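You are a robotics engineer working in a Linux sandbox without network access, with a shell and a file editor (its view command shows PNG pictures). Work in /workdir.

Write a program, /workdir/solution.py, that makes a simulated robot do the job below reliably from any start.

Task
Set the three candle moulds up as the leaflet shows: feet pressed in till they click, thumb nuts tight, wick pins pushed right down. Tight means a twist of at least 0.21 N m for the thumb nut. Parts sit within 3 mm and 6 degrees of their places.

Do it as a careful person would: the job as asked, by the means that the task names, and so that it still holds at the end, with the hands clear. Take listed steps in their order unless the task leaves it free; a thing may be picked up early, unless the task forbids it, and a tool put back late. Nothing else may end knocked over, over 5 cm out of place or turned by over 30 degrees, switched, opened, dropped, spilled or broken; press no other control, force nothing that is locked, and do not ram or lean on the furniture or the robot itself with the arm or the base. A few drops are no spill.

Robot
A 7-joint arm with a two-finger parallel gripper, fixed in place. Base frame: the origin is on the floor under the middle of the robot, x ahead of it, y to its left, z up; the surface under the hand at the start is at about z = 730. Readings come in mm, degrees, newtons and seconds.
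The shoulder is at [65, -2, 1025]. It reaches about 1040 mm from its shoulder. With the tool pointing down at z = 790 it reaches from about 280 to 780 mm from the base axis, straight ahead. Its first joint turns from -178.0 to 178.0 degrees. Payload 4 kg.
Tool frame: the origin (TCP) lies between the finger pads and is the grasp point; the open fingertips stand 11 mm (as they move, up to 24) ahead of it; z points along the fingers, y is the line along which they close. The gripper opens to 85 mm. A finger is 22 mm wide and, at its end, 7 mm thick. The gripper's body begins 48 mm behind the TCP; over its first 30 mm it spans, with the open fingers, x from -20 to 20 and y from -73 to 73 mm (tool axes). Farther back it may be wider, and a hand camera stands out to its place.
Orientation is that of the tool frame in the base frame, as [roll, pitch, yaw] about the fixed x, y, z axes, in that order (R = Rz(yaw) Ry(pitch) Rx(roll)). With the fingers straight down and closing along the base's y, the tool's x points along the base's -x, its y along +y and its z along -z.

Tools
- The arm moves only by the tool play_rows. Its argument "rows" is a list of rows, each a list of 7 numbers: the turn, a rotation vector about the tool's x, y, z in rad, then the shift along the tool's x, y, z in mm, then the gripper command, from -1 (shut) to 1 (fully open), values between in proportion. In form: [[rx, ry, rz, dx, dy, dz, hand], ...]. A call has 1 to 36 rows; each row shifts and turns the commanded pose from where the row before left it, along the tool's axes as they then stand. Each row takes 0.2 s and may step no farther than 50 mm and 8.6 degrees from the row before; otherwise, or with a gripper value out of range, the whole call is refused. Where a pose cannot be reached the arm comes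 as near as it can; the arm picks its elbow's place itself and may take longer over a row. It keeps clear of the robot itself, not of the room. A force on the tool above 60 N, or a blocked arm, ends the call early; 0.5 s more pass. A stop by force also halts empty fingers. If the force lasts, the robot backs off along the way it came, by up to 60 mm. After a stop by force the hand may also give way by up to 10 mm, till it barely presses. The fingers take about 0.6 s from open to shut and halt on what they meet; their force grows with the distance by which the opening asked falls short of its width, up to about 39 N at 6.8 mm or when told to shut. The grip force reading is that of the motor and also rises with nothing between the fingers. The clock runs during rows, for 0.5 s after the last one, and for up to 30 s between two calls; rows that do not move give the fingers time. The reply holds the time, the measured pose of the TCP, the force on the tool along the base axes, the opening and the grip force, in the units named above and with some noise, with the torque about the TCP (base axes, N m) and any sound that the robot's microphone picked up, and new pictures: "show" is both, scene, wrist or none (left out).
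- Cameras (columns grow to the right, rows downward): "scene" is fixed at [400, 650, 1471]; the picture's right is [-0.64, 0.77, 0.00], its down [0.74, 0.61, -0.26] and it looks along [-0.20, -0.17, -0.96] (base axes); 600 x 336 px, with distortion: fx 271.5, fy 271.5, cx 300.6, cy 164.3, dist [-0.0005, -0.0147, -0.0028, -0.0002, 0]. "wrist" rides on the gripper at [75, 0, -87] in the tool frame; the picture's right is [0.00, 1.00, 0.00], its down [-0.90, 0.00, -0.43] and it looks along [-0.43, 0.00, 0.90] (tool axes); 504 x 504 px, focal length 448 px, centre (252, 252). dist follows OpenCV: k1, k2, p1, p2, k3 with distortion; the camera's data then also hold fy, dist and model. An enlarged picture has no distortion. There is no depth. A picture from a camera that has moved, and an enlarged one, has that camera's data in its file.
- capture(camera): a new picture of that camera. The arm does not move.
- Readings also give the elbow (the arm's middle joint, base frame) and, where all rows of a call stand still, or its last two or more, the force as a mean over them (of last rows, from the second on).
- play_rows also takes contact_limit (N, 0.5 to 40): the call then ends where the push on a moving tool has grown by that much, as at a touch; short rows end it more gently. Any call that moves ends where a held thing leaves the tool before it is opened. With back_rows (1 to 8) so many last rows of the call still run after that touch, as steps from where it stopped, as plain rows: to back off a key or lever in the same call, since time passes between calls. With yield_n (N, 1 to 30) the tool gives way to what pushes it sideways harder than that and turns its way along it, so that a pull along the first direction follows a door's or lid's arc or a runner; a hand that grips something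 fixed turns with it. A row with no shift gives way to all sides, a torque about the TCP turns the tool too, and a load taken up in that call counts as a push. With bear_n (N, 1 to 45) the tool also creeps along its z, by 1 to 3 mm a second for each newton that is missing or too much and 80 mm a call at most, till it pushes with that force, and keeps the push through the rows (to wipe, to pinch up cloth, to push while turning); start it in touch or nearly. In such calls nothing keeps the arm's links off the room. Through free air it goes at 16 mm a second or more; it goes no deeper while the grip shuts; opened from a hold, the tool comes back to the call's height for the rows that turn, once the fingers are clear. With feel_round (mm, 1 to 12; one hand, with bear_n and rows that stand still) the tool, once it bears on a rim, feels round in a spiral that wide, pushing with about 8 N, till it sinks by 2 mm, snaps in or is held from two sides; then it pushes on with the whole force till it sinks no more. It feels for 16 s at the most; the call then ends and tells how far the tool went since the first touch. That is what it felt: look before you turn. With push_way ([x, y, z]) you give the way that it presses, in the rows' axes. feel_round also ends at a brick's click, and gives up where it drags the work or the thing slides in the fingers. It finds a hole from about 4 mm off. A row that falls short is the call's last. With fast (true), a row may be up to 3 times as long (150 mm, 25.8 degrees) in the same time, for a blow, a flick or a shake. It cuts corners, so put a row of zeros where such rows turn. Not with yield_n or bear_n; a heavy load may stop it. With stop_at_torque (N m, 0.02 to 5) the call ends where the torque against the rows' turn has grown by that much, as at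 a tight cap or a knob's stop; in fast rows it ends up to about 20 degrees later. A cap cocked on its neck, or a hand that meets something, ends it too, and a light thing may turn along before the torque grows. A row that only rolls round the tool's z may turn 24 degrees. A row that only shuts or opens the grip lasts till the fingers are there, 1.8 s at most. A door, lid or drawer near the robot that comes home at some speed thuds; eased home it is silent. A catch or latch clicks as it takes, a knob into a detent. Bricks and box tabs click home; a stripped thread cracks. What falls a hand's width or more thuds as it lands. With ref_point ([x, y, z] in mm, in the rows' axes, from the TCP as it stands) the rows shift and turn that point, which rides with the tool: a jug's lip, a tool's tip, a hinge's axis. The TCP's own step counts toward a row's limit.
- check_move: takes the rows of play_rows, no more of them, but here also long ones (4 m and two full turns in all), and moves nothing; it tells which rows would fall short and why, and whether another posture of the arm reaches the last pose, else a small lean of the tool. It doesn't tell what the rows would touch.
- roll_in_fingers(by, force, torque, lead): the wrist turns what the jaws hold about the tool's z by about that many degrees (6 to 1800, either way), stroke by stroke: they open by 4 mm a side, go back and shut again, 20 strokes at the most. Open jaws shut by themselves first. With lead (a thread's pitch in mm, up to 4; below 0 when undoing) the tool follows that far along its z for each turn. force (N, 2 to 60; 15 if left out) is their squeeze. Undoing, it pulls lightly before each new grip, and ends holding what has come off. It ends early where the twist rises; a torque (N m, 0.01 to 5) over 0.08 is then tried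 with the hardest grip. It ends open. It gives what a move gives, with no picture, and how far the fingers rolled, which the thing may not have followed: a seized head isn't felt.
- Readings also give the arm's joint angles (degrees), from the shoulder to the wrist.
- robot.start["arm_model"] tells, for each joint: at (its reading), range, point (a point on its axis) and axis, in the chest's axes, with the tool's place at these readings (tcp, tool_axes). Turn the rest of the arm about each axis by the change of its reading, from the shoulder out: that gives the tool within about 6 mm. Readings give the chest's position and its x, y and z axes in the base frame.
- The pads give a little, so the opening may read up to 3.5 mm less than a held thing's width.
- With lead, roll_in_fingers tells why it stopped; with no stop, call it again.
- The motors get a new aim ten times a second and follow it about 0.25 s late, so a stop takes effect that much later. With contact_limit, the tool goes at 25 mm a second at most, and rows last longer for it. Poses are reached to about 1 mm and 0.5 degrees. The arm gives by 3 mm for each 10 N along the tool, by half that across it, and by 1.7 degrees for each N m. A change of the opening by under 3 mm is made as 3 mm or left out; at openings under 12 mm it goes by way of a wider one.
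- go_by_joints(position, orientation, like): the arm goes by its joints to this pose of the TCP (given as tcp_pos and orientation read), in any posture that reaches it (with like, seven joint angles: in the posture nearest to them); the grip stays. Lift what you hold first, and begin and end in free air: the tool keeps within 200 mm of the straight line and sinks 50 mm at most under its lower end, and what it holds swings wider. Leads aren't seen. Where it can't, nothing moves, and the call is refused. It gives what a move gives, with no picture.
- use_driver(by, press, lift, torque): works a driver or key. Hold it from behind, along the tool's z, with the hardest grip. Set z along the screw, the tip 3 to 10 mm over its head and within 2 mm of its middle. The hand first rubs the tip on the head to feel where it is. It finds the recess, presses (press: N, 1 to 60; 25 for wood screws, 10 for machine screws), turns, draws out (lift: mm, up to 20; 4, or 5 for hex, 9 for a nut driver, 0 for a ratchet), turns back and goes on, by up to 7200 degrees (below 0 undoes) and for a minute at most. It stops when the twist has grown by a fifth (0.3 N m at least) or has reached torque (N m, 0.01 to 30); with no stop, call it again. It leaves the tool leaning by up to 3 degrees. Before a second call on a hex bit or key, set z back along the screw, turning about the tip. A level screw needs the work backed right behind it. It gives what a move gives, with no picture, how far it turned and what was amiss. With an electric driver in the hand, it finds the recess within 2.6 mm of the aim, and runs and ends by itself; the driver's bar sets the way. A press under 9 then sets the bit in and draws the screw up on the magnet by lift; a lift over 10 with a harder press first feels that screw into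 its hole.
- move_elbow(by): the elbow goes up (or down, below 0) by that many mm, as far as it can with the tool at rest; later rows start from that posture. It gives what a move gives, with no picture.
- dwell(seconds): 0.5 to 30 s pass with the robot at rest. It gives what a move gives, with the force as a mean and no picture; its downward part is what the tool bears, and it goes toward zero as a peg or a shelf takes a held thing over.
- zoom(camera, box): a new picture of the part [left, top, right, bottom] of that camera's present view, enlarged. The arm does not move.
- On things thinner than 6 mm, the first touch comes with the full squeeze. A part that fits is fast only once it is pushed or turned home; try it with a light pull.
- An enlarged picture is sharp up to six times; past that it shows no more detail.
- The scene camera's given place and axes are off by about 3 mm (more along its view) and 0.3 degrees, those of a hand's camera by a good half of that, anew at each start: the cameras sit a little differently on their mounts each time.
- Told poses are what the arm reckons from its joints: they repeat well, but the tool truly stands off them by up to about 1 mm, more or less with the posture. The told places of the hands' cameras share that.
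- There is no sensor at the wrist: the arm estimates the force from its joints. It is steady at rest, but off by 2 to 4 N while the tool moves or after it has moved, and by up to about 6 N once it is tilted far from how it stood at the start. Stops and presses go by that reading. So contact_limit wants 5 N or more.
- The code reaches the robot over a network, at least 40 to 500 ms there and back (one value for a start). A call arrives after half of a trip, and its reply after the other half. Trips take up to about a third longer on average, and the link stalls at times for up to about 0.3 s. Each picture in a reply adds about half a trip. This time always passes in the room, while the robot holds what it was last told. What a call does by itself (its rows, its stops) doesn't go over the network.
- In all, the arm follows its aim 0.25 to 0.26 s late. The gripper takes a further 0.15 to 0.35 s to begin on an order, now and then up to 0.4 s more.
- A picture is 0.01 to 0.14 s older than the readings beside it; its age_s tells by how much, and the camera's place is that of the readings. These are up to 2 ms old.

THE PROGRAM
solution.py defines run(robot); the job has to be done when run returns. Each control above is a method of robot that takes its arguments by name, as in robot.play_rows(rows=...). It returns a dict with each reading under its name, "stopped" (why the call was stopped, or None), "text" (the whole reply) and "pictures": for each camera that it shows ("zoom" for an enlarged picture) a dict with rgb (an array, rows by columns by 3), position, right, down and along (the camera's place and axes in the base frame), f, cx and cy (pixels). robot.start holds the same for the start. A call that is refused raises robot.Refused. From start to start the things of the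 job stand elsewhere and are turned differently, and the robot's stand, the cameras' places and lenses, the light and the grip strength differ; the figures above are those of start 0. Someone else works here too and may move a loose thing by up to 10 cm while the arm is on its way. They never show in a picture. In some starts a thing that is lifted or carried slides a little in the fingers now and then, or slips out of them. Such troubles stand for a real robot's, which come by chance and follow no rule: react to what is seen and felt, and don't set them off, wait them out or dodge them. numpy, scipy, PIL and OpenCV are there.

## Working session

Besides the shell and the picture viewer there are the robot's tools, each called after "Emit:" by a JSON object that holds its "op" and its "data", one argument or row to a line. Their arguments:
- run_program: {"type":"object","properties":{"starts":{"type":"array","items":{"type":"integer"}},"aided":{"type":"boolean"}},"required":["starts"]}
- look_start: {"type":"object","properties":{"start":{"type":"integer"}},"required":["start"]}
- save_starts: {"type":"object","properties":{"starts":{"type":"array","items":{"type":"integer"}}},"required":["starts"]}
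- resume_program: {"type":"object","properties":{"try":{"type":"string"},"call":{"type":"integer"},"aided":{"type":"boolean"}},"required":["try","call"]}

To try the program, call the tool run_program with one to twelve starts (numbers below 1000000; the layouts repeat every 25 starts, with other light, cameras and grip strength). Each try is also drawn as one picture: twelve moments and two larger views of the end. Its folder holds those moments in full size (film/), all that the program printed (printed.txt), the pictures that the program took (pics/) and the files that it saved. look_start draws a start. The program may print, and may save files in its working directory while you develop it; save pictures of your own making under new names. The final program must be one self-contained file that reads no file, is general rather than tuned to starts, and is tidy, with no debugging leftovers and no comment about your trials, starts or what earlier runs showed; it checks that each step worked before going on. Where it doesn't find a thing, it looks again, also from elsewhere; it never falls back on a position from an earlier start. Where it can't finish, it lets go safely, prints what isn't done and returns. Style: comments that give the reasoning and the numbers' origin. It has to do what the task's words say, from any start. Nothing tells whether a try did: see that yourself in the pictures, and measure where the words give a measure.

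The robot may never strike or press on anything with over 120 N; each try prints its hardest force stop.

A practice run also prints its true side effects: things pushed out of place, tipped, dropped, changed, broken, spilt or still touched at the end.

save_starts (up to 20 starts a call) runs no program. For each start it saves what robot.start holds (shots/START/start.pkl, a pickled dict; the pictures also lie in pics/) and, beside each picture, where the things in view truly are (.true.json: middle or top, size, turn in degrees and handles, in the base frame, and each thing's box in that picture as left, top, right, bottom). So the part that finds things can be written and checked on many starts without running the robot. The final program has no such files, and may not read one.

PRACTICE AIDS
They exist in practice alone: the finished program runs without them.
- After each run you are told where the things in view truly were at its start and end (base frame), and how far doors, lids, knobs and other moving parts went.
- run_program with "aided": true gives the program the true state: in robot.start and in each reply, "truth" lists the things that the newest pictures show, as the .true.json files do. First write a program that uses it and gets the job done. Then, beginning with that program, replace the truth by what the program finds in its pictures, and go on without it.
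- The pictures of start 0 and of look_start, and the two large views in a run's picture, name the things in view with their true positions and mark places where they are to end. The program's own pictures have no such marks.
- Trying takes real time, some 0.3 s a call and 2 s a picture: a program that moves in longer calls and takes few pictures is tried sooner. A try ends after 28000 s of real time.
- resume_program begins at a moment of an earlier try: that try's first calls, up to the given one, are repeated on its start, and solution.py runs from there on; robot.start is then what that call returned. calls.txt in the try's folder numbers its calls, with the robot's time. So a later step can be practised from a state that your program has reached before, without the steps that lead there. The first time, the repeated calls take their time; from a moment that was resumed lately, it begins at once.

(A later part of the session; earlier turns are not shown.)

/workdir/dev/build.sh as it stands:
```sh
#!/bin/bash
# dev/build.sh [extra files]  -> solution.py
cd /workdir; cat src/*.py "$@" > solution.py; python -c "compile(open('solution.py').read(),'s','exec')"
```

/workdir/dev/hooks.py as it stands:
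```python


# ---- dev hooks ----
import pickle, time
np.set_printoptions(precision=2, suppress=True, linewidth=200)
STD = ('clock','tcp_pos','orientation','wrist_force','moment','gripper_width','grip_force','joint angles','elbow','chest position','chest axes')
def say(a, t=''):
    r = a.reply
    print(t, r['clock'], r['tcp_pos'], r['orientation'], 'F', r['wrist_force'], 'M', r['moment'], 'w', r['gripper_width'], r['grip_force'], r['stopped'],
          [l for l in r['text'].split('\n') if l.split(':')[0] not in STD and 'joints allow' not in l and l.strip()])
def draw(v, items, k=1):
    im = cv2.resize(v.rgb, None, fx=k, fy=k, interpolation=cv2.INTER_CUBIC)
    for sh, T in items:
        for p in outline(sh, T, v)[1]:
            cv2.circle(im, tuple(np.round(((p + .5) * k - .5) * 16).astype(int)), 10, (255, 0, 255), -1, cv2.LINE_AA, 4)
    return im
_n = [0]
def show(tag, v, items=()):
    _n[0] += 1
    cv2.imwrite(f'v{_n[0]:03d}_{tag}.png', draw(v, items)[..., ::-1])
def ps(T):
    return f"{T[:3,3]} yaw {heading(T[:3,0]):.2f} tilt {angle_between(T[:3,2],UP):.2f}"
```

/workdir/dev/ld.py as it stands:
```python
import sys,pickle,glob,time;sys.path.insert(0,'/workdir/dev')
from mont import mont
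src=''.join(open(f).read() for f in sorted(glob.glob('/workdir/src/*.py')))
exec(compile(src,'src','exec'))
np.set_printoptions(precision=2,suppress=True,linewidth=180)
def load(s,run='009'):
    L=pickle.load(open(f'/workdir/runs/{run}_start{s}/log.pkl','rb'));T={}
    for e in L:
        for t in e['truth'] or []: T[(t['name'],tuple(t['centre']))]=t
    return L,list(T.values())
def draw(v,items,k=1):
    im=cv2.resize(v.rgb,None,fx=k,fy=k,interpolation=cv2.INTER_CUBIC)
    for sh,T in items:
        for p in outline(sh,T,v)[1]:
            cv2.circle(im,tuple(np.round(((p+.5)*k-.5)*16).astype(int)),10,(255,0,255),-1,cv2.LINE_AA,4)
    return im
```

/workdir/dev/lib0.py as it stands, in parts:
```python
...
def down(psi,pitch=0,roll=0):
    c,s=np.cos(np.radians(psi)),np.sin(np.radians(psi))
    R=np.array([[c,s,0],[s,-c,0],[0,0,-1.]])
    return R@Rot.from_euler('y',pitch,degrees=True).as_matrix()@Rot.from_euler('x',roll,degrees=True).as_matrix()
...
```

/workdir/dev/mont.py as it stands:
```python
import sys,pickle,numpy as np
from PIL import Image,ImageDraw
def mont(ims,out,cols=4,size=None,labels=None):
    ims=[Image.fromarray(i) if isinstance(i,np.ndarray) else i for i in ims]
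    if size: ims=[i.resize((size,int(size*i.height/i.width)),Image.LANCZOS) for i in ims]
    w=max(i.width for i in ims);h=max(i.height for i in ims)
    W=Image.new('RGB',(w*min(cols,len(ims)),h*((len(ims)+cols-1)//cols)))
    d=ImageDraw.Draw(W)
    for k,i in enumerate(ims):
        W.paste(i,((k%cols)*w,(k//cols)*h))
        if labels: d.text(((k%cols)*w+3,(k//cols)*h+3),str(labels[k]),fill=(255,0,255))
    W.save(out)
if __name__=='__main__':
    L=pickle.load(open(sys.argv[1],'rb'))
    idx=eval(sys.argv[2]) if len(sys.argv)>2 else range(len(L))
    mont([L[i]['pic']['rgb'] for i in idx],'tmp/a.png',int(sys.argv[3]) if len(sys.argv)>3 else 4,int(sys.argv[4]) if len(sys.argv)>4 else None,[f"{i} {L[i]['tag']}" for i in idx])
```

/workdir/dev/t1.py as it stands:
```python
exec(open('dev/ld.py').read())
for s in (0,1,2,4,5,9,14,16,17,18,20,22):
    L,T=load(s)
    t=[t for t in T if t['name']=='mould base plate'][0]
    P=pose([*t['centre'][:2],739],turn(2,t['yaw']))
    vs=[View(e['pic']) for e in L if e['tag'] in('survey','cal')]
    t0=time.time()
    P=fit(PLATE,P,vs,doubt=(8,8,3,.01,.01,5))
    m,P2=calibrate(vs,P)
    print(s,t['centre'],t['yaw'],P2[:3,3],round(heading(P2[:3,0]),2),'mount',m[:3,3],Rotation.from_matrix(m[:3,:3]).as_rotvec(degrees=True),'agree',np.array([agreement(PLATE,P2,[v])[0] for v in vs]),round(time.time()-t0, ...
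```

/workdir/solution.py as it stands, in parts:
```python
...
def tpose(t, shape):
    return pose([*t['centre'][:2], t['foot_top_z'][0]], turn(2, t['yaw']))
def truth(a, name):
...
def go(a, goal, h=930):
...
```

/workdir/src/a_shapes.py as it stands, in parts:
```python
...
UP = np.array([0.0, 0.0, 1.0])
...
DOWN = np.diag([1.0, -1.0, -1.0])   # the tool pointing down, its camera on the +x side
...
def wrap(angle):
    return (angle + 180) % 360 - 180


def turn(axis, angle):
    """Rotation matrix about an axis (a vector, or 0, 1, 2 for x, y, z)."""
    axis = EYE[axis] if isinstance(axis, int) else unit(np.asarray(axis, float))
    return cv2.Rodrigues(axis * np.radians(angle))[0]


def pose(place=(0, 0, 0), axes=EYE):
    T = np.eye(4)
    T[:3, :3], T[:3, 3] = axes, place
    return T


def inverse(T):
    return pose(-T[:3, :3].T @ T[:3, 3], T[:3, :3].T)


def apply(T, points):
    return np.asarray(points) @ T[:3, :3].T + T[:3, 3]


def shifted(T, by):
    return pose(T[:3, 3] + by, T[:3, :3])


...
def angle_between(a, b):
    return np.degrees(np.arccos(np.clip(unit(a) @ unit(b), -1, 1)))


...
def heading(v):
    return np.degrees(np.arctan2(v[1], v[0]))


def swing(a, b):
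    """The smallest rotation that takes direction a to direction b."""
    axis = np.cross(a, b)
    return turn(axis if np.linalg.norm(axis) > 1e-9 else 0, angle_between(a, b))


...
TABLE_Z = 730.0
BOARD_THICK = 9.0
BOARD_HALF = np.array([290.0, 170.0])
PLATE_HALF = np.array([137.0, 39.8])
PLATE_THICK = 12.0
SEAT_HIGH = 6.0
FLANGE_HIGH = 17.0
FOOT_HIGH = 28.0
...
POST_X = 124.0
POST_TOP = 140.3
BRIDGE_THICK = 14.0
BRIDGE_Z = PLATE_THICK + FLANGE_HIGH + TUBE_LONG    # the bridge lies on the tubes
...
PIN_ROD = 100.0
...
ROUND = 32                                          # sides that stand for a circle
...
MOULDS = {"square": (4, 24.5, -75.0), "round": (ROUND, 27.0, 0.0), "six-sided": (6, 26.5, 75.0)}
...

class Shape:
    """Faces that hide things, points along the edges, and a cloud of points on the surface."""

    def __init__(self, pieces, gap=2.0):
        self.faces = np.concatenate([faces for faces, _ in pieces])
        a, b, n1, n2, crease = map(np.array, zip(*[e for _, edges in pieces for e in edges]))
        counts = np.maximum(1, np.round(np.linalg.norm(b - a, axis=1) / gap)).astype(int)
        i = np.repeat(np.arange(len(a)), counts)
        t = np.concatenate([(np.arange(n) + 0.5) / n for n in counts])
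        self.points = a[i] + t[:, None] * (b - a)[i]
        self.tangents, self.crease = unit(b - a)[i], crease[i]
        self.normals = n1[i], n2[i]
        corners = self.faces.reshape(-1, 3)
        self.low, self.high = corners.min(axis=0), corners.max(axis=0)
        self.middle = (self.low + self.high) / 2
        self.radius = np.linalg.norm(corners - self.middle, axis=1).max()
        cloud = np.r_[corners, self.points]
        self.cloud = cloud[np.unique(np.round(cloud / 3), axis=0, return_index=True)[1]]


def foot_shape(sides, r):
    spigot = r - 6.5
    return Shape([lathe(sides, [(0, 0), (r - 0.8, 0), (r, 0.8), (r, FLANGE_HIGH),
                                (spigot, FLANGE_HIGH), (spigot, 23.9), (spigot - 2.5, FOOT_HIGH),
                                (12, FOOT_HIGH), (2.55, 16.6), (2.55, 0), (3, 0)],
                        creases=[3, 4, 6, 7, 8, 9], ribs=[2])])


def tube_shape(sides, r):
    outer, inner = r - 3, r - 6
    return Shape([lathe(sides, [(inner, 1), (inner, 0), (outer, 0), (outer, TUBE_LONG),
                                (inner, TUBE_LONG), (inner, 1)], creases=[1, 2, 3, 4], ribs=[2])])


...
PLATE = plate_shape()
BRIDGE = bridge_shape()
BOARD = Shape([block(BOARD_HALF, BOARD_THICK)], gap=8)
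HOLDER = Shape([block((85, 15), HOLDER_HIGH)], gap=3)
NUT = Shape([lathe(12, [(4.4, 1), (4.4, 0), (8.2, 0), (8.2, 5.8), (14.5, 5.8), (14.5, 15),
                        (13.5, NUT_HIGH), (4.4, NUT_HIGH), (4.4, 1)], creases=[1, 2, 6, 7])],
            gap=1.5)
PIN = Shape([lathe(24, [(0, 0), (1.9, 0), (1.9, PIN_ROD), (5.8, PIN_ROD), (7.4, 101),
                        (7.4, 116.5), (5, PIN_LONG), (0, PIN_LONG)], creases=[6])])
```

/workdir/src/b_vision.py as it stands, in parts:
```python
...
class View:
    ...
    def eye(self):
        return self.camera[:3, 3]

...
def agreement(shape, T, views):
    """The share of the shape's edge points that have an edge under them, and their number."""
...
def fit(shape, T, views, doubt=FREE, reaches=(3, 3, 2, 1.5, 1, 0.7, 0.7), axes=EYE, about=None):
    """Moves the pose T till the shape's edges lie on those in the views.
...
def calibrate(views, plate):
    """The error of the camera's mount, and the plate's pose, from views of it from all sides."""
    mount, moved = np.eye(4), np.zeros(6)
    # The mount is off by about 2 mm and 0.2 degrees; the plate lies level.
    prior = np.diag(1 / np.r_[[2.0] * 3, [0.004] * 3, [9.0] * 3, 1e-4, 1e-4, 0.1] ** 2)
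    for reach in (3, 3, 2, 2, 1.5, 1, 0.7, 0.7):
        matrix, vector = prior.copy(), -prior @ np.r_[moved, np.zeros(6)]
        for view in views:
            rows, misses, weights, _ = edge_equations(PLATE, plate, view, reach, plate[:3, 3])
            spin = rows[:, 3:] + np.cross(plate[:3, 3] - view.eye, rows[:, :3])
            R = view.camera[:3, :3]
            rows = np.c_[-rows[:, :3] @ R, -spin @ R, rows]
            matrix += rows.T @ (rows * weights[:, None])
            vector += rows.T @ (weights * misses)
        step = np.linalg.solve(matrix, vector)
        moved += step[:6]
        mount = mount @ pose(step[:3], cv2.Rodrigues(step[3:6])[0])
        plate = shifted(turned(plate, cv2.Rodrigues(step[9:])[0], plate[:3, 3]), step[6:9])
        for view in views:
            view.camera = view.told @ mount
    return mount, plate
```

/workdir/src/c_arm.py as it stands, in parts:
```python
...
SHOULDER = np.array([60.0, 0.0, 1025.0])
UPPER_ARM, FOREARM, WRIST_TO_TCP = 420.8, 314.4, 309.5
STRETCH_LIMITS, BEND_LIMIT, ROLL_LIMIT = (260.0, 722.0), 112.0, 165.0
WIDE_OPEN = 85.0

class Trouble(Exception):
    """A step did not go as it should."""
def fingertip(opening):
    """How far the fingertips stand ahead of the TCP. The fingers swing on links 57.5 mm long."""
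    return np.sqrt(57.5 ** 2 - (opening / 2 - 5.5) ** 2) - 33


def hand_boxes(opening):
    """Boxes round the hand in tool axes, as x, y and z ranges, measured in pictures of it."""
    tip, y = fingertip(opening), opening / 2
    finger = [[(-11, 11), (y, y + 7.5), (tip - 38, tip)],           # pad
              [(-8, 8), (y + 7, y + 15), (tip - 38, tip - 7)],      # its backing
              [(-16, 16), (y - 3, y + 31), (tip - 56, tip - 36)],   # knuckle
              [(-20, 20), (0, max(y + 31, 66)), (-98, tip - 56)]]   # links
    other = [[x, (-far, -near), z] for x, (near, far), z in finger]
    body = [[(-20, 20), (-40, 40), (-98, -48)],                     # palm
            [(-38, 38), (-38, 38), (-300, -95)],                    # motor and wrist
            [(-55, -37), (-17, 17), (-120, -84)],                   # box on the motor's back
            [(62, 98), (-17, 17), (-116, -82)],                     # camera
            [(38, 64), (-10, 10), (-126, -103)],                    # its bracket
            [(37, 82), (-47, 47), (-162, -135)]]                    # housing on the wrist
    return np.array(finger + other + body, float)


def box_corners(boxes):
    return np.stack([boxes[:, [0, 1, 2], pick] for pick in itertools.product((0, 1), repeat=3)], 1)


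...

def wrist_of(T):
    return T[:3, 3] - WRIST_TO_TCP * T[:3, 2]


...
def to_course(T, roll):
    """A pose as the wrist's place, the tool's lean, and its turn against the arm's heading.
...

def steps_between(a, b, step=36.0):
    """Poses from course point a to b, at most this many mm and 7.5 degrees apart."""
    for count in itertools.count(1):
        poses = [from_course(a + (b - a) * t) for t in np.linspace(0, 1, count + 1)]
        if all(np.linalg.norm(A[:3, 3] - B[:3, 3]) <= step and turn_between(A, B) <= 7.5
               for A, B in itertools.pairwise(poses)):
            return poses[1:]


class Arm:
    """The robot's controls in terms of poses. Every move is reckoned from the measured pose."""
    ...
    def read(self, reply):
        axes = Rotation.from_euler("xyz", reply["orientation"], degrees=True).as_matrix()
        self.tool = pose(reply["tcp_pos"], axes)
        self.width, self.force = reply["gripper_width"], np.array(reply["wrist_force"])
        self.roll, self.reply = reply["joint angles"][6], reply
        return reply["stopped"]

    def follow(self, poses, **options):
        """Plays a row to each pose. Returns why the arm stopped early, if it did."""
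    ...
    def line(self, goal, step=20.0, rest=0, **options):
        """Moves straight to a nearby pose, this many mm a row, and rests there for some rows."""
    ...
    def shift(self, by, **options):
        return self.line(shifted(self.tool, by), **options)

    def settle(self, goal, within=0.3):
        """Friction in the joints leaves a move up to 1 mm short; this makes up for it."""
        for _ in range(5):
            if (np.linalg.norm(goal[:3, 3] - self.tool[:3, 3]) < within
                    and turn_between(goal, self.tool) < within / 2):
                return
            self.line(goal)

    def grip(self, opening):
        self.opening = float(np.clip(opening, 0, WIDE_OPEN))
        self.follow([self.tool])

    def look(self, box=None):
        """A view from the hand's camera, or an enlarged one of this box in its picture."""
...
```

```bash
cd /workdir && python - <<'E'
import re
s=open('src/a_shapes.py').read()
s=s.replace('''        cloud = np.r_[corners, self.points]
        self.cloud = cloud[np.unique(np.round(cloud / 3), axis=0, return_index=True)[1]]
''','''        self.cloud = thinned(np.concatenate([face_points(face, 3) for face in self.faces]), 4)
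''')
s=s.replace('''class Shape:
''','''def face_points(face, gap):
    a, b, c, d = face
    u = np.linspace(0, 1, 2 + int(max(np.linalg.norm([b - a, c - d], axis=1)) / gap))[:, None, None]
    v = np.linspace(0, 1, 2 + int(np.linalg.norm(d - a) / gap))[:, None]
    return ((a + u * (b - a)) * (1 - v) + (d + u * (c - d)) * v).reshape(-1, 3)


def thinned(points, cell):
    """One point for each cube of this size: the one farthest out from the points' middle."""
    points = points[np.argsort(-np.linalg.norm(points - points.mean(axis=0), axis=1))]
    return points[np.unique(np.round(points / cell), axis=0, return_index=True)[1]]


class Shape:
''')
open('src/a_shapes.py','w').write(s)
s=open('src/b_vision.py').read()
s=s.replace('''    # The mount is off by about 2 mm and 0.2 degrees; the plate lies level.
    prior = np.diag(1 / np.r_[[2.0] * 3, [0.004] * 3, [9.0] * 3, 1e-4, 1e-4, 0.1] ** 2)
    for reach in (3, 3, 2, 2, 1.5, 1, 0.7, 0.7):
        matrix, vector = prior.copy(), -prior @ np.r_[moved, np.zeros(6)]
''','''    # The mount is off by about 2 mm and 0.2 degrees. The plate lies level, on the board.
    prior = np.diag(1 / np.r_[[2.0] * 3, [0.004] * 3, 9, 9, 0.1, 1e-4, 1e-4, 0.1] ** 2)
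    for reach in (4, 3, 3, 2, 2, 1.5, 1, 0.7, 0.7):
        above = plate[2, 3] - TABLE_Z - BOARD_THICK
        matrix, vector = prior.copy(), -prior @ np.r_[moved, 0, 0, above, 0, 0, 0]
''')
open('src/b_vision.py','w').write(s)
E
python dev/t1.py | cut -c1-125; python - <<'E'
exec(open('/workdir/dev/ld.py').read())
for s in (PLATE,BRIDGE,BOARD,HOLDER,NUT,PIN,foot_shape(6,26.5),tube_shape(32,27)): print(len(s.cloud),len(s.points),len(s.faces))
E
```

```text
0 [450.0, 320.0, 809.0] -90.0 [449.49 319.24 738.99] -89.98 mount [0.78 0.08 0.03] [ 0.16 -0.14 -0.28] agree [0.21 0.74 0.84 
1 [500.0, 370.0, 809.0] -90.0 [500.56 370.06 738.96] -89.97 mount [ 0.64  0.4  -2.63] [0.01 0.11 0.06] agree [0.09 0.75 0.84 
2 [450.0, 370.0, 809.0] -90.0 [449.68 369.22 739.02] -90.05 mount [0.28 0.01 0.67] [ 0.11 -0.07  0.08] agree [0.09 0.69 0.84 
4 [450.0, 420.0, 809.0] -90.0 [448.18 419.23 738.9 ] -89.97 mount [-0.42  0.82 -1.93] [ 0.17 -0.04 -0.16] agree [0.17 0.66 0.
5 [450.0, 320.0, 809.0] -90.0 [450.47 318.52 738.94] -90.12 mount [ 0.49  0.48 -3.34] [ 0.26  0.05 -0.03] agree [0.14 0.75 0.
9 [450.0, 370.0, 809.0] -90.0 [448.1  369.33 738.9 ] -89.95 mount [ 0.14  1.65 -0.73] [ 0.24 -0.1   0.13] agree [0.08 0.69 0.
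14 [450.0, 370.0, 809.0] -90.0 [449.28 369.58 738.97] -90.0 mount [-0.29 -0.9   0.82] [ 0.11 -0.06  0.15] agree [0.1  0.7  0.
16 [550.0, 220.0, 809.0] -90.0 [550.82 220.07 738.98] -89.97 mount [-1.12  0.24 -3.9 ] [ 0.03 -0.02  0.24] agree [0.31 0.84 0
17 [600.0, 70.0, 809.0] -90.0 [599.27  70.76 738.91] -89.97 mount [-0.08  2.67 -2.83] [ 0.33  0.18 -0.15] agree [0.76 0.83 0.
18 [500.0, 420.0, 809.0] -90.0 [500.27 418.84 738.95] -90.07 mount [ 0.3  -0.3  -0.54] [ 0.    0.06 -0.05] agree [0.19 0.72 0
20 [330.0, 500.0, 809.0] 0.0 [329.7  500.05 739.02] -0.03 mount [-0.03 -0.02  1.52] [-0.12 -0.14 -0.03] agree [0.62 0.84 0.83
22 [600.0, 70.0, 809.0] -90.0 [600.33  69.32 739.06] -90.0 mount [-0.82  0.24  3.09] [-0.22 -0.07 -0.04] agree [0.65 0.84 0.8
4036 3106 360
1547 740 332
25222 460 12
1674 320 12
204 564 96
123 1632 168
655 714 60
1428 2848 160
```

```bash
cd /workdir && python - <<'E'
s=open('src/c_arm.py').read()
a=s.index('def wrist_of'); b=s.index('def steps_between')
s=s[:a]+'''def to_course(T, roll=0.0):
    """A pose as the wrist's place, the tool's lean, and its twist against the arm's heading.

    The twist is about the last joint's angle, and is given within half a turn of roll. Straight
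    lines in these numbers stay in reach and don't wind that joint past its stop.
    """
    wrist, lean = T[:3, 3] - WRIST_TO_TCP * T[:3, 2], swing(-UP, T[:3, 2])
    twist = heading(lean.T @ T[:3, 0]) - heading(wrist - SHOULDER)
    return np.r_[wrist, cv2.Rodrigues(lean)[0].ravel()[:2], roll + wrap(twist - roll)]


def from_course(course):
    R = (cv2.Rodrigues(np.r_[course[3:5], 0])[0]
         @ turn(2, course[5] + heading(course[:3] - SHOULDER)) @ DOWN)
    return pose(course[:3] + WRIST_TO_TCP * R[:, 2], R)


def strain(T):
    """How awkward a pose is for the arm with its elbow up; infinite if it is out of reach."""
    course = to_course(T)
    out, twist, lean = course[:3] - SHOULDER, abs(course[5]), angle_between(T[:3, 2], -UP)
    stretch = np.linalg.norm(out)
    if not SHORTEST < stretch < LONGEST or twist > TWIST_LIMIT or lean > LEAN_LIMIT:
        return np.inf
    droop = np.arccos((stretch ** 2 + FOREARM ** 2 - UPPER_ARM ** 2) / (2 * stretch * FOREARM))
    bend = angle_between(turn(np.cross(UP, out), np.degrees(droop)) @ out, T[:3, 2])
    if bend > BEND_LIMIT:
        return np.inf
    return (max(stretch - 705, 0) / 4 + max(290 - stretch, 0) / 10 + max(twist - 100, 0) / 25
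            + max(bend - 102, 0) / 5 + (lean / 25) ** 2)


def within_stretch(course, stretch=720.0):
    """The course point, drawn in toward the robot if the arm would be too short for it."""
    out = course[:3] - SHOULDER
    share = np.sqrt(stretch ** 2 - out[2] ** 2) / np.hypot(*out[:2])
    return np.r_[SHOULDER[:2] + out[:2] * min(share, 1), course[2:]]


'''+s[b:]
s=s.replace('''STRETCH_LIMITS, BEND_LIMIT, ROLL_LIMIT = (260.0, 722.0), 112.0, 165.0
''','''SHORTEST, LONGEST, BEND_LIMIT, TWIST_LIMIT = 250.0, 732.0, 113.0, 155.0
LEAN_LIMIT = 58.0       # leaning farther from upright, the hand's body would come down on things
''')
open('src/c_arm.py','w').write(s)
s=open('src/a_shapes.py').read()
s=s.replace('''    def __init__(self, pieces, gap=2.0):
''','''    def __init__(self, pieces, gap=2.0):
        self.pieces = pieces
''')
s=s.replace('''def foot_shape''','''def joined(members):
    """One shape made of several, each given with its pose."""
    return Shape([(apply(T, faces), [(*apply(T, [a, b]), T[:3, :3] @ n1, T[:3, :3] @ n2, crease)
                                     for a, b, n1, n2, crease in edges])
                  for shape, T in members for faces, edges in shape.pieces], gap=2.5)


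def foot_shape''')
open('src/a_shapes.py','w').write(s)
E
cat > src/d_scene.py <<'E'


# ------------------------------------------------------------------------------------------------
# The parts, the free space, and plans that keep to it
# ------------------------------------------------------------------------------------------------

PLAY = 10.0     # the fingers open this much wider than a part: 5 mm a side, for errors of about 1
GATE = 60.0     # from this far back the camera sees a whole part, clear of the fingers
ROOMY = 14.0    # the distance kept from things on the way


class Part:
    """A part of the set: how it may be held, where it belongs, and where it was last seen.

    holds lists pairs of a height on the part's axis that the pads cover, and how far past it the
    fingertips go. The tool may pitch by up to lean against that axis while the part goes in. The
    part first touches its place at entry above its final height.
    """

    def __init__(self, kind, name, shape, sides, width, holds, lean, place, entry):
        self.kind, self.name, self.shape, self.sides = kind, name, shape, sides
        self.width, self.holds, self.lean = width, holds, lean
        self.place, self.entry = pose(place), entry     # in the plate's frame
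        self.box = np.c_[shape.low, shape.high][None]
        self.T = None
        self.placed = False

    @property
    def turns(self):
        """The turns about its axis that leave it looking the same."""
        return np.arange(self.sides) * 360 / self.sides

    def grasps(self):
        """Tool poses in the part's frame that bring the pads onto two opposite faces."""
        first = 15 if self.sides == 12 else 0
        for angle, pitch in itertools.product(self.turns, np.arange(-180, 180, 7.5)):
            R = turn(2, first + angle) @ DOWN @ turn(1, pitch)
            for rank, (height, bite) in enumerate(self.holds):
                yield pose(height * UP - R[:, 2] * (fingertip(self.width) - bite), R), rank


def make_parts():
    """The parts in the leaflet's order."""
    feet = [Part("foot", f"{name} foot", foot_shape(sides, r), sides, 2 * r,
                 [(11, 6), (14, 5), (16, 4.5)], 16, (x, 0, PLATE_THICK), SEAT_HIGH)
            for name, (sides, r, x) in MOULDS.items()]
    tubes = [Part("tube", f"{name} tube", tube_shape(sides, r), sides, 2 * r - 6,
                  [(60, 10), (68, 10), (48, 10)], 16, (x, 0, PLATE_THICK + FLANGE_HIGH),
                  FOOT_HIGH - FLANGE_HIGH)
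             for name, (sides, r, x) in MOULDS.items()]
    bridge = Part("bridge", "bridge", BRIDGE, 2, 24, [(8, 5)], 8, (0, 0, BRIDGE_Z),
                  POST_TOP - BRIDGE_Z)
    top = BRIDGE_Z + BRIDGE_THICK
    nuts = [Part("nut", "thumb nut", NUT, 12, 29, [(10, 6.5), (11, 5)], 0, (x, 0, top),
                 POST_TOP - top) for x in (-POST_X, POST_X)]
    pins = [Part("pin", "wick pin", PIN, ROUND, 14.8, [(111, 7), (113, 6)], 23,
                 (x, 0, top - PIN_ROD), PIN_ROD) for _, _, x in MOULDS.values()]
    return feet + tubes + [bridge] + nuts + pins


class Scene:
    """What is known to stand where."""

    def __init__(self):
        self.parts = make_parts()
        self.board = self.holder = self.plate = None
        self.assembly = PLATE               # the plate with the parts that are on it
        self.clutter = np.zeros((0, 3))     # points on things that don't belong to the set

    def move_plate(self, plate):
        for part in self.parts:
            if part.placed:
                part.T = plate @ inverse(self.plate) @ part.T
        self.plate = plate

    def mark(self, part, placed):
        part.placed = placed
        self.assembly = joined([(PLATE, np.eye(4))] + [(p.shape, inverse(self.plate) @ p.T)
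                                                       for p in self.parts if p.placed])

    def things(self, without=None):
        return [(PLATE, self.plate), (HOLDER, self.holder)] + [
            (p.shape, p.T) for p in self.parts if p.T is not None and p is not without]

    def ground(self, points, border=0.0):
        """The height of the table, the board or the seats' rims under these points."""
        height = np.full(len(points), TABLE_Z)
        for T, half, high in ((self.board, BOARD_HALF, BOARD_THICK),
                              (self.plate, PLATE_HALF, PLATE_THICK + SEAT_HIGH)):
            height[(abs(apply(inverse(T), points)[:, :2]) < half + border).all(axis=1)] = \
                T[2, 3] + high
        return height


class Room:
    """The free space, as it is with one part taken out."""

    def __init__(self, scene, without=None):
        self.scene = scene
        points = np.concatenate([apply(T, shape.cloud) for shape, T in scene.things(without)])
        self.points = np.r_[points[points[:, 2] > scene.ground(points, 1) + 1], scene.clutter]

    def gaps(self, T, boxes):
        """How far these boxes at T are above the ground, and from other things (30 mm at most)."""
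        corners = box_corners(boxes)
        edges = (corners[:, [0, 1, 2, 3, 0, 1, 4, 5]] + corners[:, [4, 5, 6, 7, 2, 3, 6, 7]]) / 2
        outer = apply(T, np.concatenate([corners, edges], axis=1).reshape(-1, 3))
        low, high = boxes[..., 0], boxes[..., 1]
        points = apply(inverse(T), self.points)
        near = ((points > low.min(axis=0) - 30) & (points < high.max(axis=0) + 30)).all(axis=1)
        outside = np.maximum(abs(points[near, None] - (low + high) / 2) - (high - low) / 2, 0)
        return ((outer[:, 2] - self.scene.ground(outer, 3)).min(),
                np.sqrt((outside ** 2).sum(axis=2).min(initial=30 ** 2)))

    def cost(self, T, width, rise, limit=np.inf):
        """How awkward it is to grip or release at T, coming or going straight up by rise."""
        back = [shifted(T, -distance * T[:3, 2]) for distance in (0, 20, 45)]
        raised = [shifted(T, height * UP) for height in np.arange(rise, 5, -25)]
        cost, least = max(map(strain, back + raised)), np.inf
        for A, opening in [(A, width + PLAY) for A in back] + [(A, width) for A in [T] + raised]:
            if cost + 25 / least >= limit:
                return np.inf
            above, aside = self.gaps(A, hand_boxes(opening))
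            if above < 1.5 or aside < 2:
                return np.inf
            least = min(least, aside)
        return cost + 25 / least

    def best_place(self, part, G, spots, rise):
        """Of these poses for a part held by the grasp G, the handiest: its cost, and itself."""
        best = np.inf, None
        for spot in sorted(spots, key=lambda spot: strain(spot @ G)):
            best = min(best, (self.cost(spot @ G, part.width, rise, best[0]), spot),
                       key=lambda pair: pair[0])
        return best

    def route(self, start, roll, goal, opening, load=None):
        """The lowest way from start to goal that keeps clear: up, across and down.

        load is a held part's pose in the tool and its box. Each leg ends with a rest, since the
        arm follows a quarter of a second late and would cut the corner.
        """
        def gap(T):
            return min(*self.gaps(T, hand_boxes(opening)),
                       *(self.gaps(T @ load[0], load[1]) if load else [np.inf]))

        a, b = to_course(start, roll), to_course(goal)
        needs = min(gap(start) - 1, ROOMY), ROOMY, min(gap(goal) - 1, ROOMY)
        best = -np.inf, None
        for rise in range(0, 280, 15):
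            top = max(a[2], b[2]) + rise
            corners = [a] + [within_stretch(np.r_[c[:2], top, c[3:]]) for c in (a, b)] + [b]
            legs = [steps_between(p, q) for p, q in itertools.pairwise(corners)]
            spare = min(gap(T) - need for leg, need in zip(legs, needs) for T in leg)
            if spare > best[0]:
                best = spare, [T for leg in legs for T in leg + leg[-1:]]
            if spare >= 0:
                break
        if best[0] < -ROOMY / 2:
            raise Trouble("no free way")
        return best[1]
E
cat > src/f_job.py <<'E'


# ------------------------------------------------------------------------------------------------
# The job
# ------------------------------------------------------------------------------------------------

class Job:
    def __init__(self, robot):
        self.arm, self.scene = Arm(robot), Scene()
        self.held = self.in_hand = None     # the part in the fingers, and its pose in the tool

    def travel(self, goal):
        arm = self.arm
        load = self.held and (self.in_hand, self.held.box)
        if arm.follow(Room(self.scene, self.held).route(arm.tool, arm.roll, goal, arm.width, load)):
            raise Trouble(arm.reply["stopped"])

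    def places(self, part):
        return [self.scene.plate @ part.place @ pose(axes=turn(2, angle)) for angle in part.turns]

    def plan(self, part):
        room, best = Room(self.scene, part), (np.inf, None)
        options = [(strain(part.T @ G) + rank / 2 + angle_between(G[:3, 2], -UP) / 15, G)
                   for G, rank in part.grasps() if angle_between(G[:3, 2], -UP) <= part.lean + 0.1]
        for least, G in sorted(options, key=lambda pair: pair[0]):
            if least >= best[0] - 1.6:
                break
            cost = least - strain(part.T @ G) + room.cost(part.T @ G, part.width, 50)
            if cost < best[0]:
                cost += room.best_place(part, G, self.places(part), part.entry + 15)[0]
                best = min(best, (cost, G), key=lambda pair: pair[0])
        return best
E
cat > dev/x0.py <<'E'

def tpose(t):
    return pose([*t['centre'][:2], t['foot_top_z'][0]], turn(2, t['yaw']))
def truth(a, name=''):
    r = a.robot.capture(camera='scene'); r2 = a.robot.capture(camera='wrist')
    return list({(t['name'], tuple(t['centre'])): t for t in r['truth'] + r2['truth'] if name in t['name']}.values())
def tool_at(p, psi, pitch=0):
    return pose(p, turn(2, psi) @ DOWN @ turn(1, pitch))
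def fill(sc, TT):
    by = lambda n: sorted([t for t in TT if t['name'].replace('mould ', '').replace('wick bridge', 'bridge') == n], key=lambda t: -t['centre'][1])
    sc.plate = tpose(by('base plate')[0]); sc.board = tpose(by('candle board')[0]); sc.holder = sc.board @ pose([0, 134, 9])
    seen = {}
    for p in sc.parts:
        k = seen[p.name] = seen.get(p.name, -1) + 1
        p.T = tpose(by(p.name)[k])
        if p.kind != 'pin' and np.linalg.norm(apply(inverse(sc.plate @ p.place), p.T[:3, 3])) < 6: sc.mark(p, True)
def cal(j):
    a = j.arm; P = j.scene.plate; vs = []
    az = heading(P[:3, 3] - SHOULDER)
    for k in (135, 45, -45, -135):
        j.travel(tool_at([*P[:2, 3], 915], az + k)); vs.append(a.look())
    P = fit(PLATE, P, vs, doubt=(8, 8, 3, .01, .01, 5))
    a.mount, j.scene.plate = calibrate(vs, P)
    print('mount', a.mount[:3, 3], Rotation.from_matrix(a.mount[:3, :3]).as_rotvec(degrees=True), ps(j.scene.plate))
def resume(robot, opening=None, mount=None):
    st = dict(robot.start)
    if 'tcp_pos' not in st:
        st = robot.dwell(seconds=0.5)
    st['pictures'] = robot.capture(camera='wrist')['pictures']; robot.start = st
    j = Job(robot); a = j.arm; a.opening = opening if opening is not None else (0 if st['grip_force'] > 15 else min(85, st['gripper_width']))
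    if mount is not None: a.mount = pose(mount[:3], Rotation.from_rotvec(mount[3:], degrees=True).as_matrix())
    return j
def cover(j, v, without):
    v.cover = np.concatenate([v.hand] + [apply(T, s.faces) for s, T in j.scene.things(without)])
def pick(j, p):
    a = j.arm; t0 = time.time(); cost, G = j.plan(p); print('==', p.name, 'plan', round(cost, 2), 'pitch', round(angle_between(G[:3, 2], -UP)), round(time.time() - t0, 2), 's')
    goal = p.T @ G
    a.grip(p.width + PLAY); j.travel(shifted(goal, -GATE * goal[:3, 2])); v = a.look(); cover(j, v, p)
    p.T = fit(p.shape, p.T, [v], doubt=(8, 8, .5, 1, 1, 10 if p.sides < 20 else .01)); show('gate', v, [(p.shape, p.T)]); print('gate', ps(p.T), np.round(agreement(p.shape, p.T, [v]), 2))
    goal = p.T @ G
    a.line(shifted(goal, -30 * goal[:3, 2])); a.settle(shifted(goal, -30 * goal[:3, 2]), .5)
    a.line(goal, contact_limit=12); a.settle(goal, .7); say(a, 'down')
    a.grip(0); say(a, 'shut')
    a.shift(50 * UP, step=10)
    j.held, j.in_hand = p, inverse(G)
def look_both(j, tag='align'):
    a, p, sc = j.arm, j.held, j.scene
    v = a.look()
    T = fit(p.shape, v.tool @ j.in_hand, [v], doubt=(3, .5, 3, 1, 5, 3 if p.sides < 20 else .01), axes=v.tool[:3, :3])
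    ag = agreement(p.shape, T, [v]); im = draw(v, [(p.shape, T)])
    v.cover = np.concatenate([v.hand, apply(T, p.shape.faces)])
    sc.move_plate(fit(sc.assembly, sc.plate, [v], doubt=(3, 3, .5, .05, .05, 2))); v.rgb = im
    show(tag, v, [(sc.assembly, sc.plate)])
    j.in_hand = inverse(v.tool) @ T
    print(tag, 'plate', ps(sc.plate), np.round(agreement(sc.assembly, sc.plate, [v]), 2), 'held', np.round(ag, 2), j.in_hand[:3, 3], 'rel', ps(inverse(sc.plate @ p.place) @ T))
    return v
def hover(j):
    a, p, sc = j.arm, j.held, j.scene
    c, spot = Room(sc, p).best_place(p, inverse(j.in_hand), j.places(p), p.entry + 15); rel = inverse(sc.plate) @ spot
    j.travel(shifted(spot, (p.entry + 22) * UP) @ inverse(j.in_hand))
    for h in (6, 3):
        v = look_both(j)
        a.settle(shifted(sc.plate @ rel, (p.entry + h) * UP) @ inverse(j.in_hand) @ inverse(v.tool) @ a.tool)
    return rel
def height(j):
    return (inverse(j.scene.plate @ j.held.place) @ j.arm.tool @ j.in_hand)[:3, 3]
def lower(j, limit=8, step=2):
    a = j.arm; a.shift(-(height(j)[2] + 10) * UP, step=step, contact_limit=limit); say(a, f'lowered {height(j)}')
def release(j, rel):
    a, p, sc = j.arm, j.held, j.scene
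    a.grip(p.width + PLAY); say(a, 'open'); a.shift(-GATE * a.tool[:3, 2]); j.held = None
    check(j, p, sc.plate @ rel)
def check(j, p, T):
    a, sc = j.arm, j.scene
    if p.placed: sc.mark(p, False)
    v = a.look(); cover(j, v, p); p.T = fit(p.shape, T, [v], doubt=(3, 3, 3, 3, 3, 3 if p.sides < 20 else .01)); im = draw(v, [(p.shape, p.T)]); ag = agreement(p.shape, p.T, [v])
    v.cover = np.concatenate([v.hand, apply(p.T, p.shape.faces)])
    sc.move_plate(fit(sc.assembly, sc.plate, [v], doubt=(3, 3, .5, .05, .05, 2))); v.rgb = im; show('check', v, [(sc.assembly, sc.plate)])
    print('check', ps(inverse(sc.plate @ p.place) @ p.T), np.round(ag, 2), 'plate', ps(sc.plate)); sc.mark(p, True)
def press(j, p, top, opening, forces):
    a, sc = j.arm, j.scene; a.grip(opening)
    G = pose(UP * (top + fingertip(opening) + 6), DOWN)
    c, spot = Room(sc, p).best_place(type('x', (), dict(width=opening - PLAY)), G, j.places(p), 10)
    j.travel(shifted(spot @ G, 20 * UP)); a.line(spot @ G); a.settle(spot @ G)
    for f in forces:
        a.shift(-(10 + f) * UP, step=2, contact_limit=f); say(a, f'press {f}')
        if 'snap' in a.reply['text']: break
    a.line(shifted(spot @ G, 50 * UP)); check(j, p, p.T)
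E
cat > dev/x1.py <<'E'

def run(robot):
    j = Job(robot); a = j.arm; sc = j.scene
    fill(sc, truth(a)); cal(j)
    for p in sc.parts[:7]:
        pick(j, p); rel = hover(j); lower(j)
        if p.kind != 'foot': lower(j, 15)
        release(j, rel)
        if p.kind == 'foot': press(j, p, 28, 24, (15, 25, 33))
E
sed -i 's/r\[.stopped.\],$/str(r["stopped"])[:28],/; s/and .joints allow. not in l/and "joints allow" not in l and not l.startswith(("stopped in", "mean force"))/' dev/hooks.py; dev/build.sh dev/hooks.py dev/x0.py dev/x1.py
```

```text
(no output)
```

Emit:
{"op": "run_program", "data": {
  "starts": [19],
  "aided": true
}}

```text
start 19: the program ran to its end; ended at 365 s after 249 calls; force stops 0; side effects: none; picture: runs/012_start19/film.png
truly, at the start (base frame, mm): square mould tube middle [587.0, 103.0, 779.0], turned 106.0 degrees; wick pin middle [554.0, 430.0, 799.0], turned -90.0 degrees; round mould tube middle [276.0, 227.0, 779.0], turned 80.0 degrees; wick pin middle [554.0, 371.0, 799.0], turned -90.0 degrees; six-sided mould tube middle [346.0, 176.0, 779.0], turned 92.0 degrees; wick pin middle [554.0, 309.0, 799.0], turned -90.0 degrees; wick bridge middle [348.0, 370.0, 746.0], turned -90.0 degrees; square mould foot middle [448.0, 638.0, 753.0], turned 162.0 degrees; round mould foot middle [399.0, 565.0, 753.0], turned -170.0 degrees; six-sided mould foot middle [338.0, 651.0, 753.0], turned -2.0 degrees; thumb nut middle [285.0, 574.0, 747.0], turned 52.0 degrees; thumb nut middle [306.0, 325.0, 747.0], turned 168.0 degrees; mould base plate middle [450.0, 370.0, 809.0], turned -90.0 degrees; candle mould board middle [420.0, 370.0, 754.0], turned -90.0 degrees; candle mould leaflet middle [706.0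, 435.0, 863.0], turned -91.0 degrees
truly, at the end (base frame, mm): square mould tube middle [451.0, 445.0, 808.0], turned 90.0 degrees; wick pin middle [554.0, 430.0, 799.0], turned -90.0 degrees; round mould tube middle [450.0, 370.0, 808.0], turned 46.0 degrees; wick pin middle [554.0, 371.0, 799.0], turned -90.0 degrees; six-sided mould tube middle [450.0, 295.0, 808.0], turned 90.0 degrees; wick pin middle [554.0, 309.0, 799.0], turned -90.0 degrees; wick bridge middle [450.0, 370.0, 855.0], turned -90.0 degrees; square mould foot middle [450.0, 445.0, 765.0], turned -180.0 degrees; round mould foot middle [450.0, 370.0, 765.0], turned -146.0 degrees; six-sided mould foot middle [450.0, 295.0, 765.0], turned -90.0 degrees; thumb nut middle [285.0, 574.0, 747.0], turned 52.0 degrees; thumb nut middle [306.0, 325.0, 747.0], turned 168.0 degrees; mould base plate middle [450.0, 370.0, 809.0], turned -90.0 degrees; candle mould board middle [420.0, 370.0, 754.0], turned -90.0 degrees; candle mould leaflet middle [706.0, 435.0, 863.0], turned -91.0 degrees; candle tin lid middle [680.0, 110.0, 737.0], turned -90.0 degrees
 w 58.0 0.0 None []
check [-0.05 -0.11  0.07] yaw 135.07 tilt 0.20 [  0.93 232.  ] plate [450.8  370.   738.39] yaw -89.98 tilt 0.12
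== six-sided tube plan 1.82 pitch 0 0.08 s
gate [346.58 176.27 739.23] yaw 91.76 tilt 0.05 [  0.93 308.  ]
down 294.2 [346.6, 176.7, 811.3] [-179.9, 0.2, 91.6] F [-1.2, -0.3, 1.1] M [0.12, -0.27, 0.02] w 58.0 0.1 None []
shut 296.1 [346.4, 176.5, 811.4] [-179.9, 0.3, 91.6] F [-1.4, -0.3, 1.3] M [0.15, -0.3, 0.02] w 46.8 41.7 None []
align plate [451.18 370.53 738.62] yaw -90.05 tilt 0.13 [  0.95 452.  ] held [  0.96 219.  ] [-0.91  0.75 72.  ] rel [ 0.6   1.11 31.76] yaw -179.68 tilt 0.25
align plate [450.73 370.28 738.65] yaw -90.06 tilt 0.13 [  0.97 403.  ] held [  0.97 219.  ] [-0.88  0.71 72.08] rel [-0.66 -0.74 16.92] yaw 179.82 tilt 0.43
lowered [1.31 0.15 0.5 ] 315.8 [450.2, 295.3, 840.4] [-179.9, 0.3, 89.9] F [0.9, -2.7, 0.5] M [0.4, 0.09, 0.01] w 46.8 41.9 stopped in row 11: the force []
lowered [1.23 0.12 0.5 ] 317.9 [450.3, 295.5, 840.4] [-179.8, 0.4, 89.9] F [0.1, -2.7, 0.5] M [0.41, -0.01, -0.01] w 46.8 42.5 stopped in row 6: the force  []
open 319.3 [450.4, 295.5, 840.5] [-179.8, 0.3, 89.9] F [0.8, -2.5, 0.1] M [0.4, 0.01, -0.01] w 57.2 0.0 None []
check [0.05 0.09 0.45] yaw 179.81 tilt 0.13 [  0.97 292.  ] plate [450.72 370.31 738.63] yaw -90.03 tilt 0.14
== bridge plan 10.55 pitch 0 0.1 s
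gate [348.83 370.34 739.42] yaw -89.95 tilt 0.09 [  0.97 164.  ]
down 336.6 [349.1, 370.1, 766.0] [-179.8, -0.2, 90.2] F [-0.4, -1.7, 0.7] M [0.38, -0.1, 0.09] w 33.8 0.0 None []
shut 338.0 [349.1, 370.1, 766.1] [179.7, -0.3, 90.2] F [-0.4, -2.9, 3.3] M [0.29, 0.18, -0.13] w 24.1 41.8 None []
align plate [450.61 369.99 738.66] yaw -89.96 tilt 0.14 [  0.92 236.  ] held [ 0.8 94. ] [-0.71  0.55 28.67] rel [-0.44  0.6  51.  ] yaw -0.12 tilt 0.40
align plate [450.89 370.13 738.74] yaw -89.96 tilt 0.14 [  0.91 280.  ] held [ 0.86 94.  ] [-0.69  0.56 28.82] rel [ 0.13  0.75 36.56] yaw -0.26 tilt 0.37
lowered [ 1.64 -0.41  0.95] 359.1 [450.0, 369.9, 877.5] [180.0, 0.9, 90.3] F [-0.1, -0.9, 1.9] M [0.27, -0.24, 0.05] w 24.1 41.7 stopped in row 21: the force []
lowered [ 1.64 -0.31  1.05] 361.3 [450.1, 369.9, 877.6] [180.0, 0.9, 90.3] F [0.2, -1.4, 1.8] M [0.33, -0.12, 0.06] w 24.1 41.7 stopped in row 6: the force  []
open 362.7 [450.1, 370.0, 877.5] [180.0, 0.9, 90.3] F [0.6, -0.8, 0.9] M [0.23, -0.11, 0.03] w 34.6 0.0 None []
check [0.04 0.09 1.69] yaw 0.22 tilt 0.60 [  0.95 166.  ] plate [450.62 370.17 738.35] yaw -89.97 tilt 0.14
```

```bash
cd /workdir && cat > dev/vm.py <<'E'
import sys,glob;sys.path.insert(0,'/workdir/dev')
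from mont import *
fs=sorted(glob.glob(f'/workdir/runs/{sys.argv[1]}*/v[0-9]*.png'))
fs=eval('fs'+sys.argv[2]) if sys.argv[2].startswith('[') and ':' in sys.argv[2] else [fs[i] for i in eval(sys.argv[2])]
mont([Image.open(f) for f in fs],'/workdir/tmp/a.png',int(sys.argv[3]) if len(sys.argv)>3 else 3,int(sys.argv[4]) if len(sys.argv)>4 else None,[f.split('/')[-1] for f in fs])
E
grep -v -E "^(down|open|gate)" runs/012_start19/printed.txt | head -38 | cut -c1-200; python dev/vm.py 012 "[1,4,17,-4,-2,-1]" 3 420
```

```text
mount [-0.19 -0.03 -3.97] [-0.09  0.07  0.03] [450.69 369.96 738.99] yaw -89.96 tilt 0.00
== square foot plan 14.68 pitch 15 0.08 s
shut 39.0 [447.5, 634.0, 771.7] [-179.9, -14.4, 71.9] F [1.7, -2.6, 1.5] M [0.36, 0.1, 0.2] w 49.0 41.7 None []
align plate [450.72 370.07 738.87] yaw -89.93 tilt 0.01 [  0.99 134.  ] held [  0.93 294.  ] [-5.26  0.58 32.18] rel [ 0.58 -0.14 27.04] yaw -90.10 tilt 0.55
align plate [450.72 369.94 738.85] yaw -89.98 tilt 0.01 [  0.98 124.  ] held [  0.93 294.  ] [-5.18  0.57 32.03] rel [-0.    0.3  12.13] yaw -90.02 tilt 0.29
lowered [ 0.69 -0.44  1.74] 58.3 [449.8, 441.3, 784.9] [-179.8, -14.4, 90.0] F [-0.4, -1.8, -0.7] M [0.22, -0.15, 0.17] w 49.0 42.1 stopped in row 7: the force  []
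check [ 0.01 -0.02  1.2 ] yaw -90.22 tilt 0.94 [  0.97 321.  ] plate [450.78 370.16 739.04] yaw -89.95 tilt 0.01
press 15 74.4 [451.4, 445.1, 803.7] [-179.8, -0.3, 89.8] F [0.4, -1.3, 2.0] M [0.12, 0.17, 0.03] w 24.1 0.2 stopped in row 9: the force  []
press 25 77.4 [451.9, 445.0, 802.7] [-179.7, -0.3, 89.8] F [0.7, -1.6, 2.0] M [0.24, -0.01, -0.01] w 23.8 0.0 stopped in row 10: the force ['heard: snap']
check [-0.63  0.    0.91] yaw -89.90 tilt 0.28 [  0.96 267.  ] plate [450.84 369.78 738.89] yaw -89.92 tilt 0.03
== round foot plan 2.26 pitch 0 3.51 s
shut 96.3 [399.7, 565.4, 768.1] [-179.4, 0.3, 88.7] F [1.7, -0.7, 1.3] M [0.19, 0.18, 0.05] w 54.0 42.2 None []
align plate [450.63 369.88 738.5 ] yaw -89.91 tilt 0.02 [  0.92 408.  ] held [  0.91 297.  ] [-1.09  0.66 29.35] rel [-0.62  0.95 27.39] yaw -56.31 tilt 0.75
align plate [450.7  369.82 738.34] yaw -89.90 tilt 0.02 [  0.9 385. ] held [  0.92 297.  ] [-1.07  0.67 29.32] rel [-0.16  0.08 12.69] yaw -56.39 tilt 0.37
lowered [0.59 0.52 1.84] 115.7 [450.4, 370.1, 781.5] [-179.5, 0.1, 112.9] F [0.4, -1.4, 1.1] M [0.28, 0.01, 0.05] w 54.0 42.3 stopped in row 8: the force  []
check [-0.35  0.34  1.45] yaw -56.22 tilt 0.44 [  0.93 338.  ] plate [450.39 369.74 738.53] yaw -89.92 tilt 0.03
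press 15 136.0 [450.7, 370.0, 804.1] [179.9, 0.0, -56.1] F [-0.6, -1.1, 0.8] M [0.2, -0.07, 0.09] w 23.8 0.0 stopped in row 9: the force  []
press 25 138.7 [450.8, 370.1, 802.9] [179.9, 0.0, -56.1] F [-1.1, -1.4, 0.6] M [0.27, -0.23, 0.09] w 23.8 0.1 stopped in row 9: the force  ['heard: snap']
check [ 0.03 -0.09 -0.  ] yaw -56.15 tilt 0.15 [  0.88 327.  ] plate [451.   370.14 739.05] yaw -89.99 tilt 0.04
== six-sided foot plan 5.1 pitch 15 0.67 s
shut 163.2 [334.0, 651.9, 771.3] [-179.9, 15.1, 178.4] F [-0.9, -2.0, -0.1] M [0.39, -0.21, 0.0] w 52.9 41.8 None []
align plate [450.72 370.12 738.72] yaw -90.03 tilt 0.04 [  0.97 342.  ] held [  0.89 272.  ] [ 3.71  0.47 32.12] rel [-0.16 -0.28 27.77] yaw -0.16 tilt 0.59
align plate [450.7  370.41 738.58] yaw -90.01 tilt 0.05 [  0.97 331.  ] held [  0.88 272.  ] [ 3.77  0.49 32.08] rel [-0.21  0.35 12.33] yaw -0.15 tilt 0.43
lowered [1.51 0.1  5.03] 183.5 [450.1, 298.8, 787.6] [179.6, 15.4, 89.7] F [1.0, -2.2, 2.5] M [0.26, -0.01, -0.02] w 52.9 42.2 stopped in row 6: the force  []
check [-0.45  0.22  1.98] yaw -0.32 tilt 0.36 [  0.85 273.  ] plate [450.86 370.28 738.74] yaw -90.00 tilt 0.06
press 15 199.5 [450.9, 295.1, 804.0] [-179.9, 0.0, 89.8] F [0.7, -3.6, 2.2] M [0.57, 0.08, 0.04] w 24.1 0.2 stopped in row 8: the force  []
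press 25 202.1 [450.7, 295.3, 802.7] [-180.0, 0.0, 89.8] F [0.4, -2.3, 1.0] M [0.46, 0.1, -0.02] w 23.8 0.0 stopped in row 9: the force  ['heard: snap']
check [-0.26 -0.04  0.83] yaw -0.40 tilt 0.20 [  0.9 306. ] plate [450.7  370.32 738.74] yaw -90.02 tilt 0.07
== square tube plan 1.82 pitch 0 0.05 s
shut 215.1 [587.4, 103.7, 811.7] [-180.0, 0.0, 106.6] F [0.6, -1.1, 0.5] M [0.25, 0.09, 0.04] w 42.8 41.9 None []
align plate [451.13 370.14 738.72] yaw -89.81 tilt 0.08 [  0.9 291. ] held [  0.89 173.  ] [-1.22 -0.1  72.46] rel [-0.79  0.28 33.03] yaw 179.64 tilt 0.98
align plate [451.03 370.13 738.94] yaw -89.80 tilt 0.08 [  0.93 297.  ] held [  0.9 173. ] [-1.22 -0.13 72.57] rel [ 0.72  0.88 17.06] yaw 179.66 tilt 0.10
lowered [1.08 0.24 0.48] 235.5 [450.4, 445.8, 840.9] [179.4, 0.4, 90.4] F [0.1, -0.9, -0.5] M [0.26, -0.05, -0.01] w 42.8 41.4 stopped in row 11: the force []
lowered [1.18 0.34 0.48] 237.8 [450.5, 445.7, 840.9] [179.4, 0.4, 90.4] F [-0.3, -1.1, 0.0] M [0.29, -0.08, -0.01] w 42.8 41.8 stopped in row 6: the force  []
check [-0.1   0.49  0.5 ] yaw -179.69 tilt 0.14 [  0.87 235.  ] plate [450.61 370.42 738.85] yaw -89.95 tilt 0.08
== round tube plan 1.67 pitch 0 1.01 s
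shut 260.7 [276.5, 227.2, 810.4] [-179.8, 0.1, 114.0] F [0.4, -2.1, -1.4] M [0.46, -0.05, -0.1] w 46.8 41.7 None []
align plate [450.87 369.95 738.58] yaw -89.92 tilt 0.09 [  0.94 498.  ] held [  0.91 161.  ] [-0.81  0.75 71.44] rel [-0.23  1.01 33.34] yaw 134.95 tilt 0.59
```

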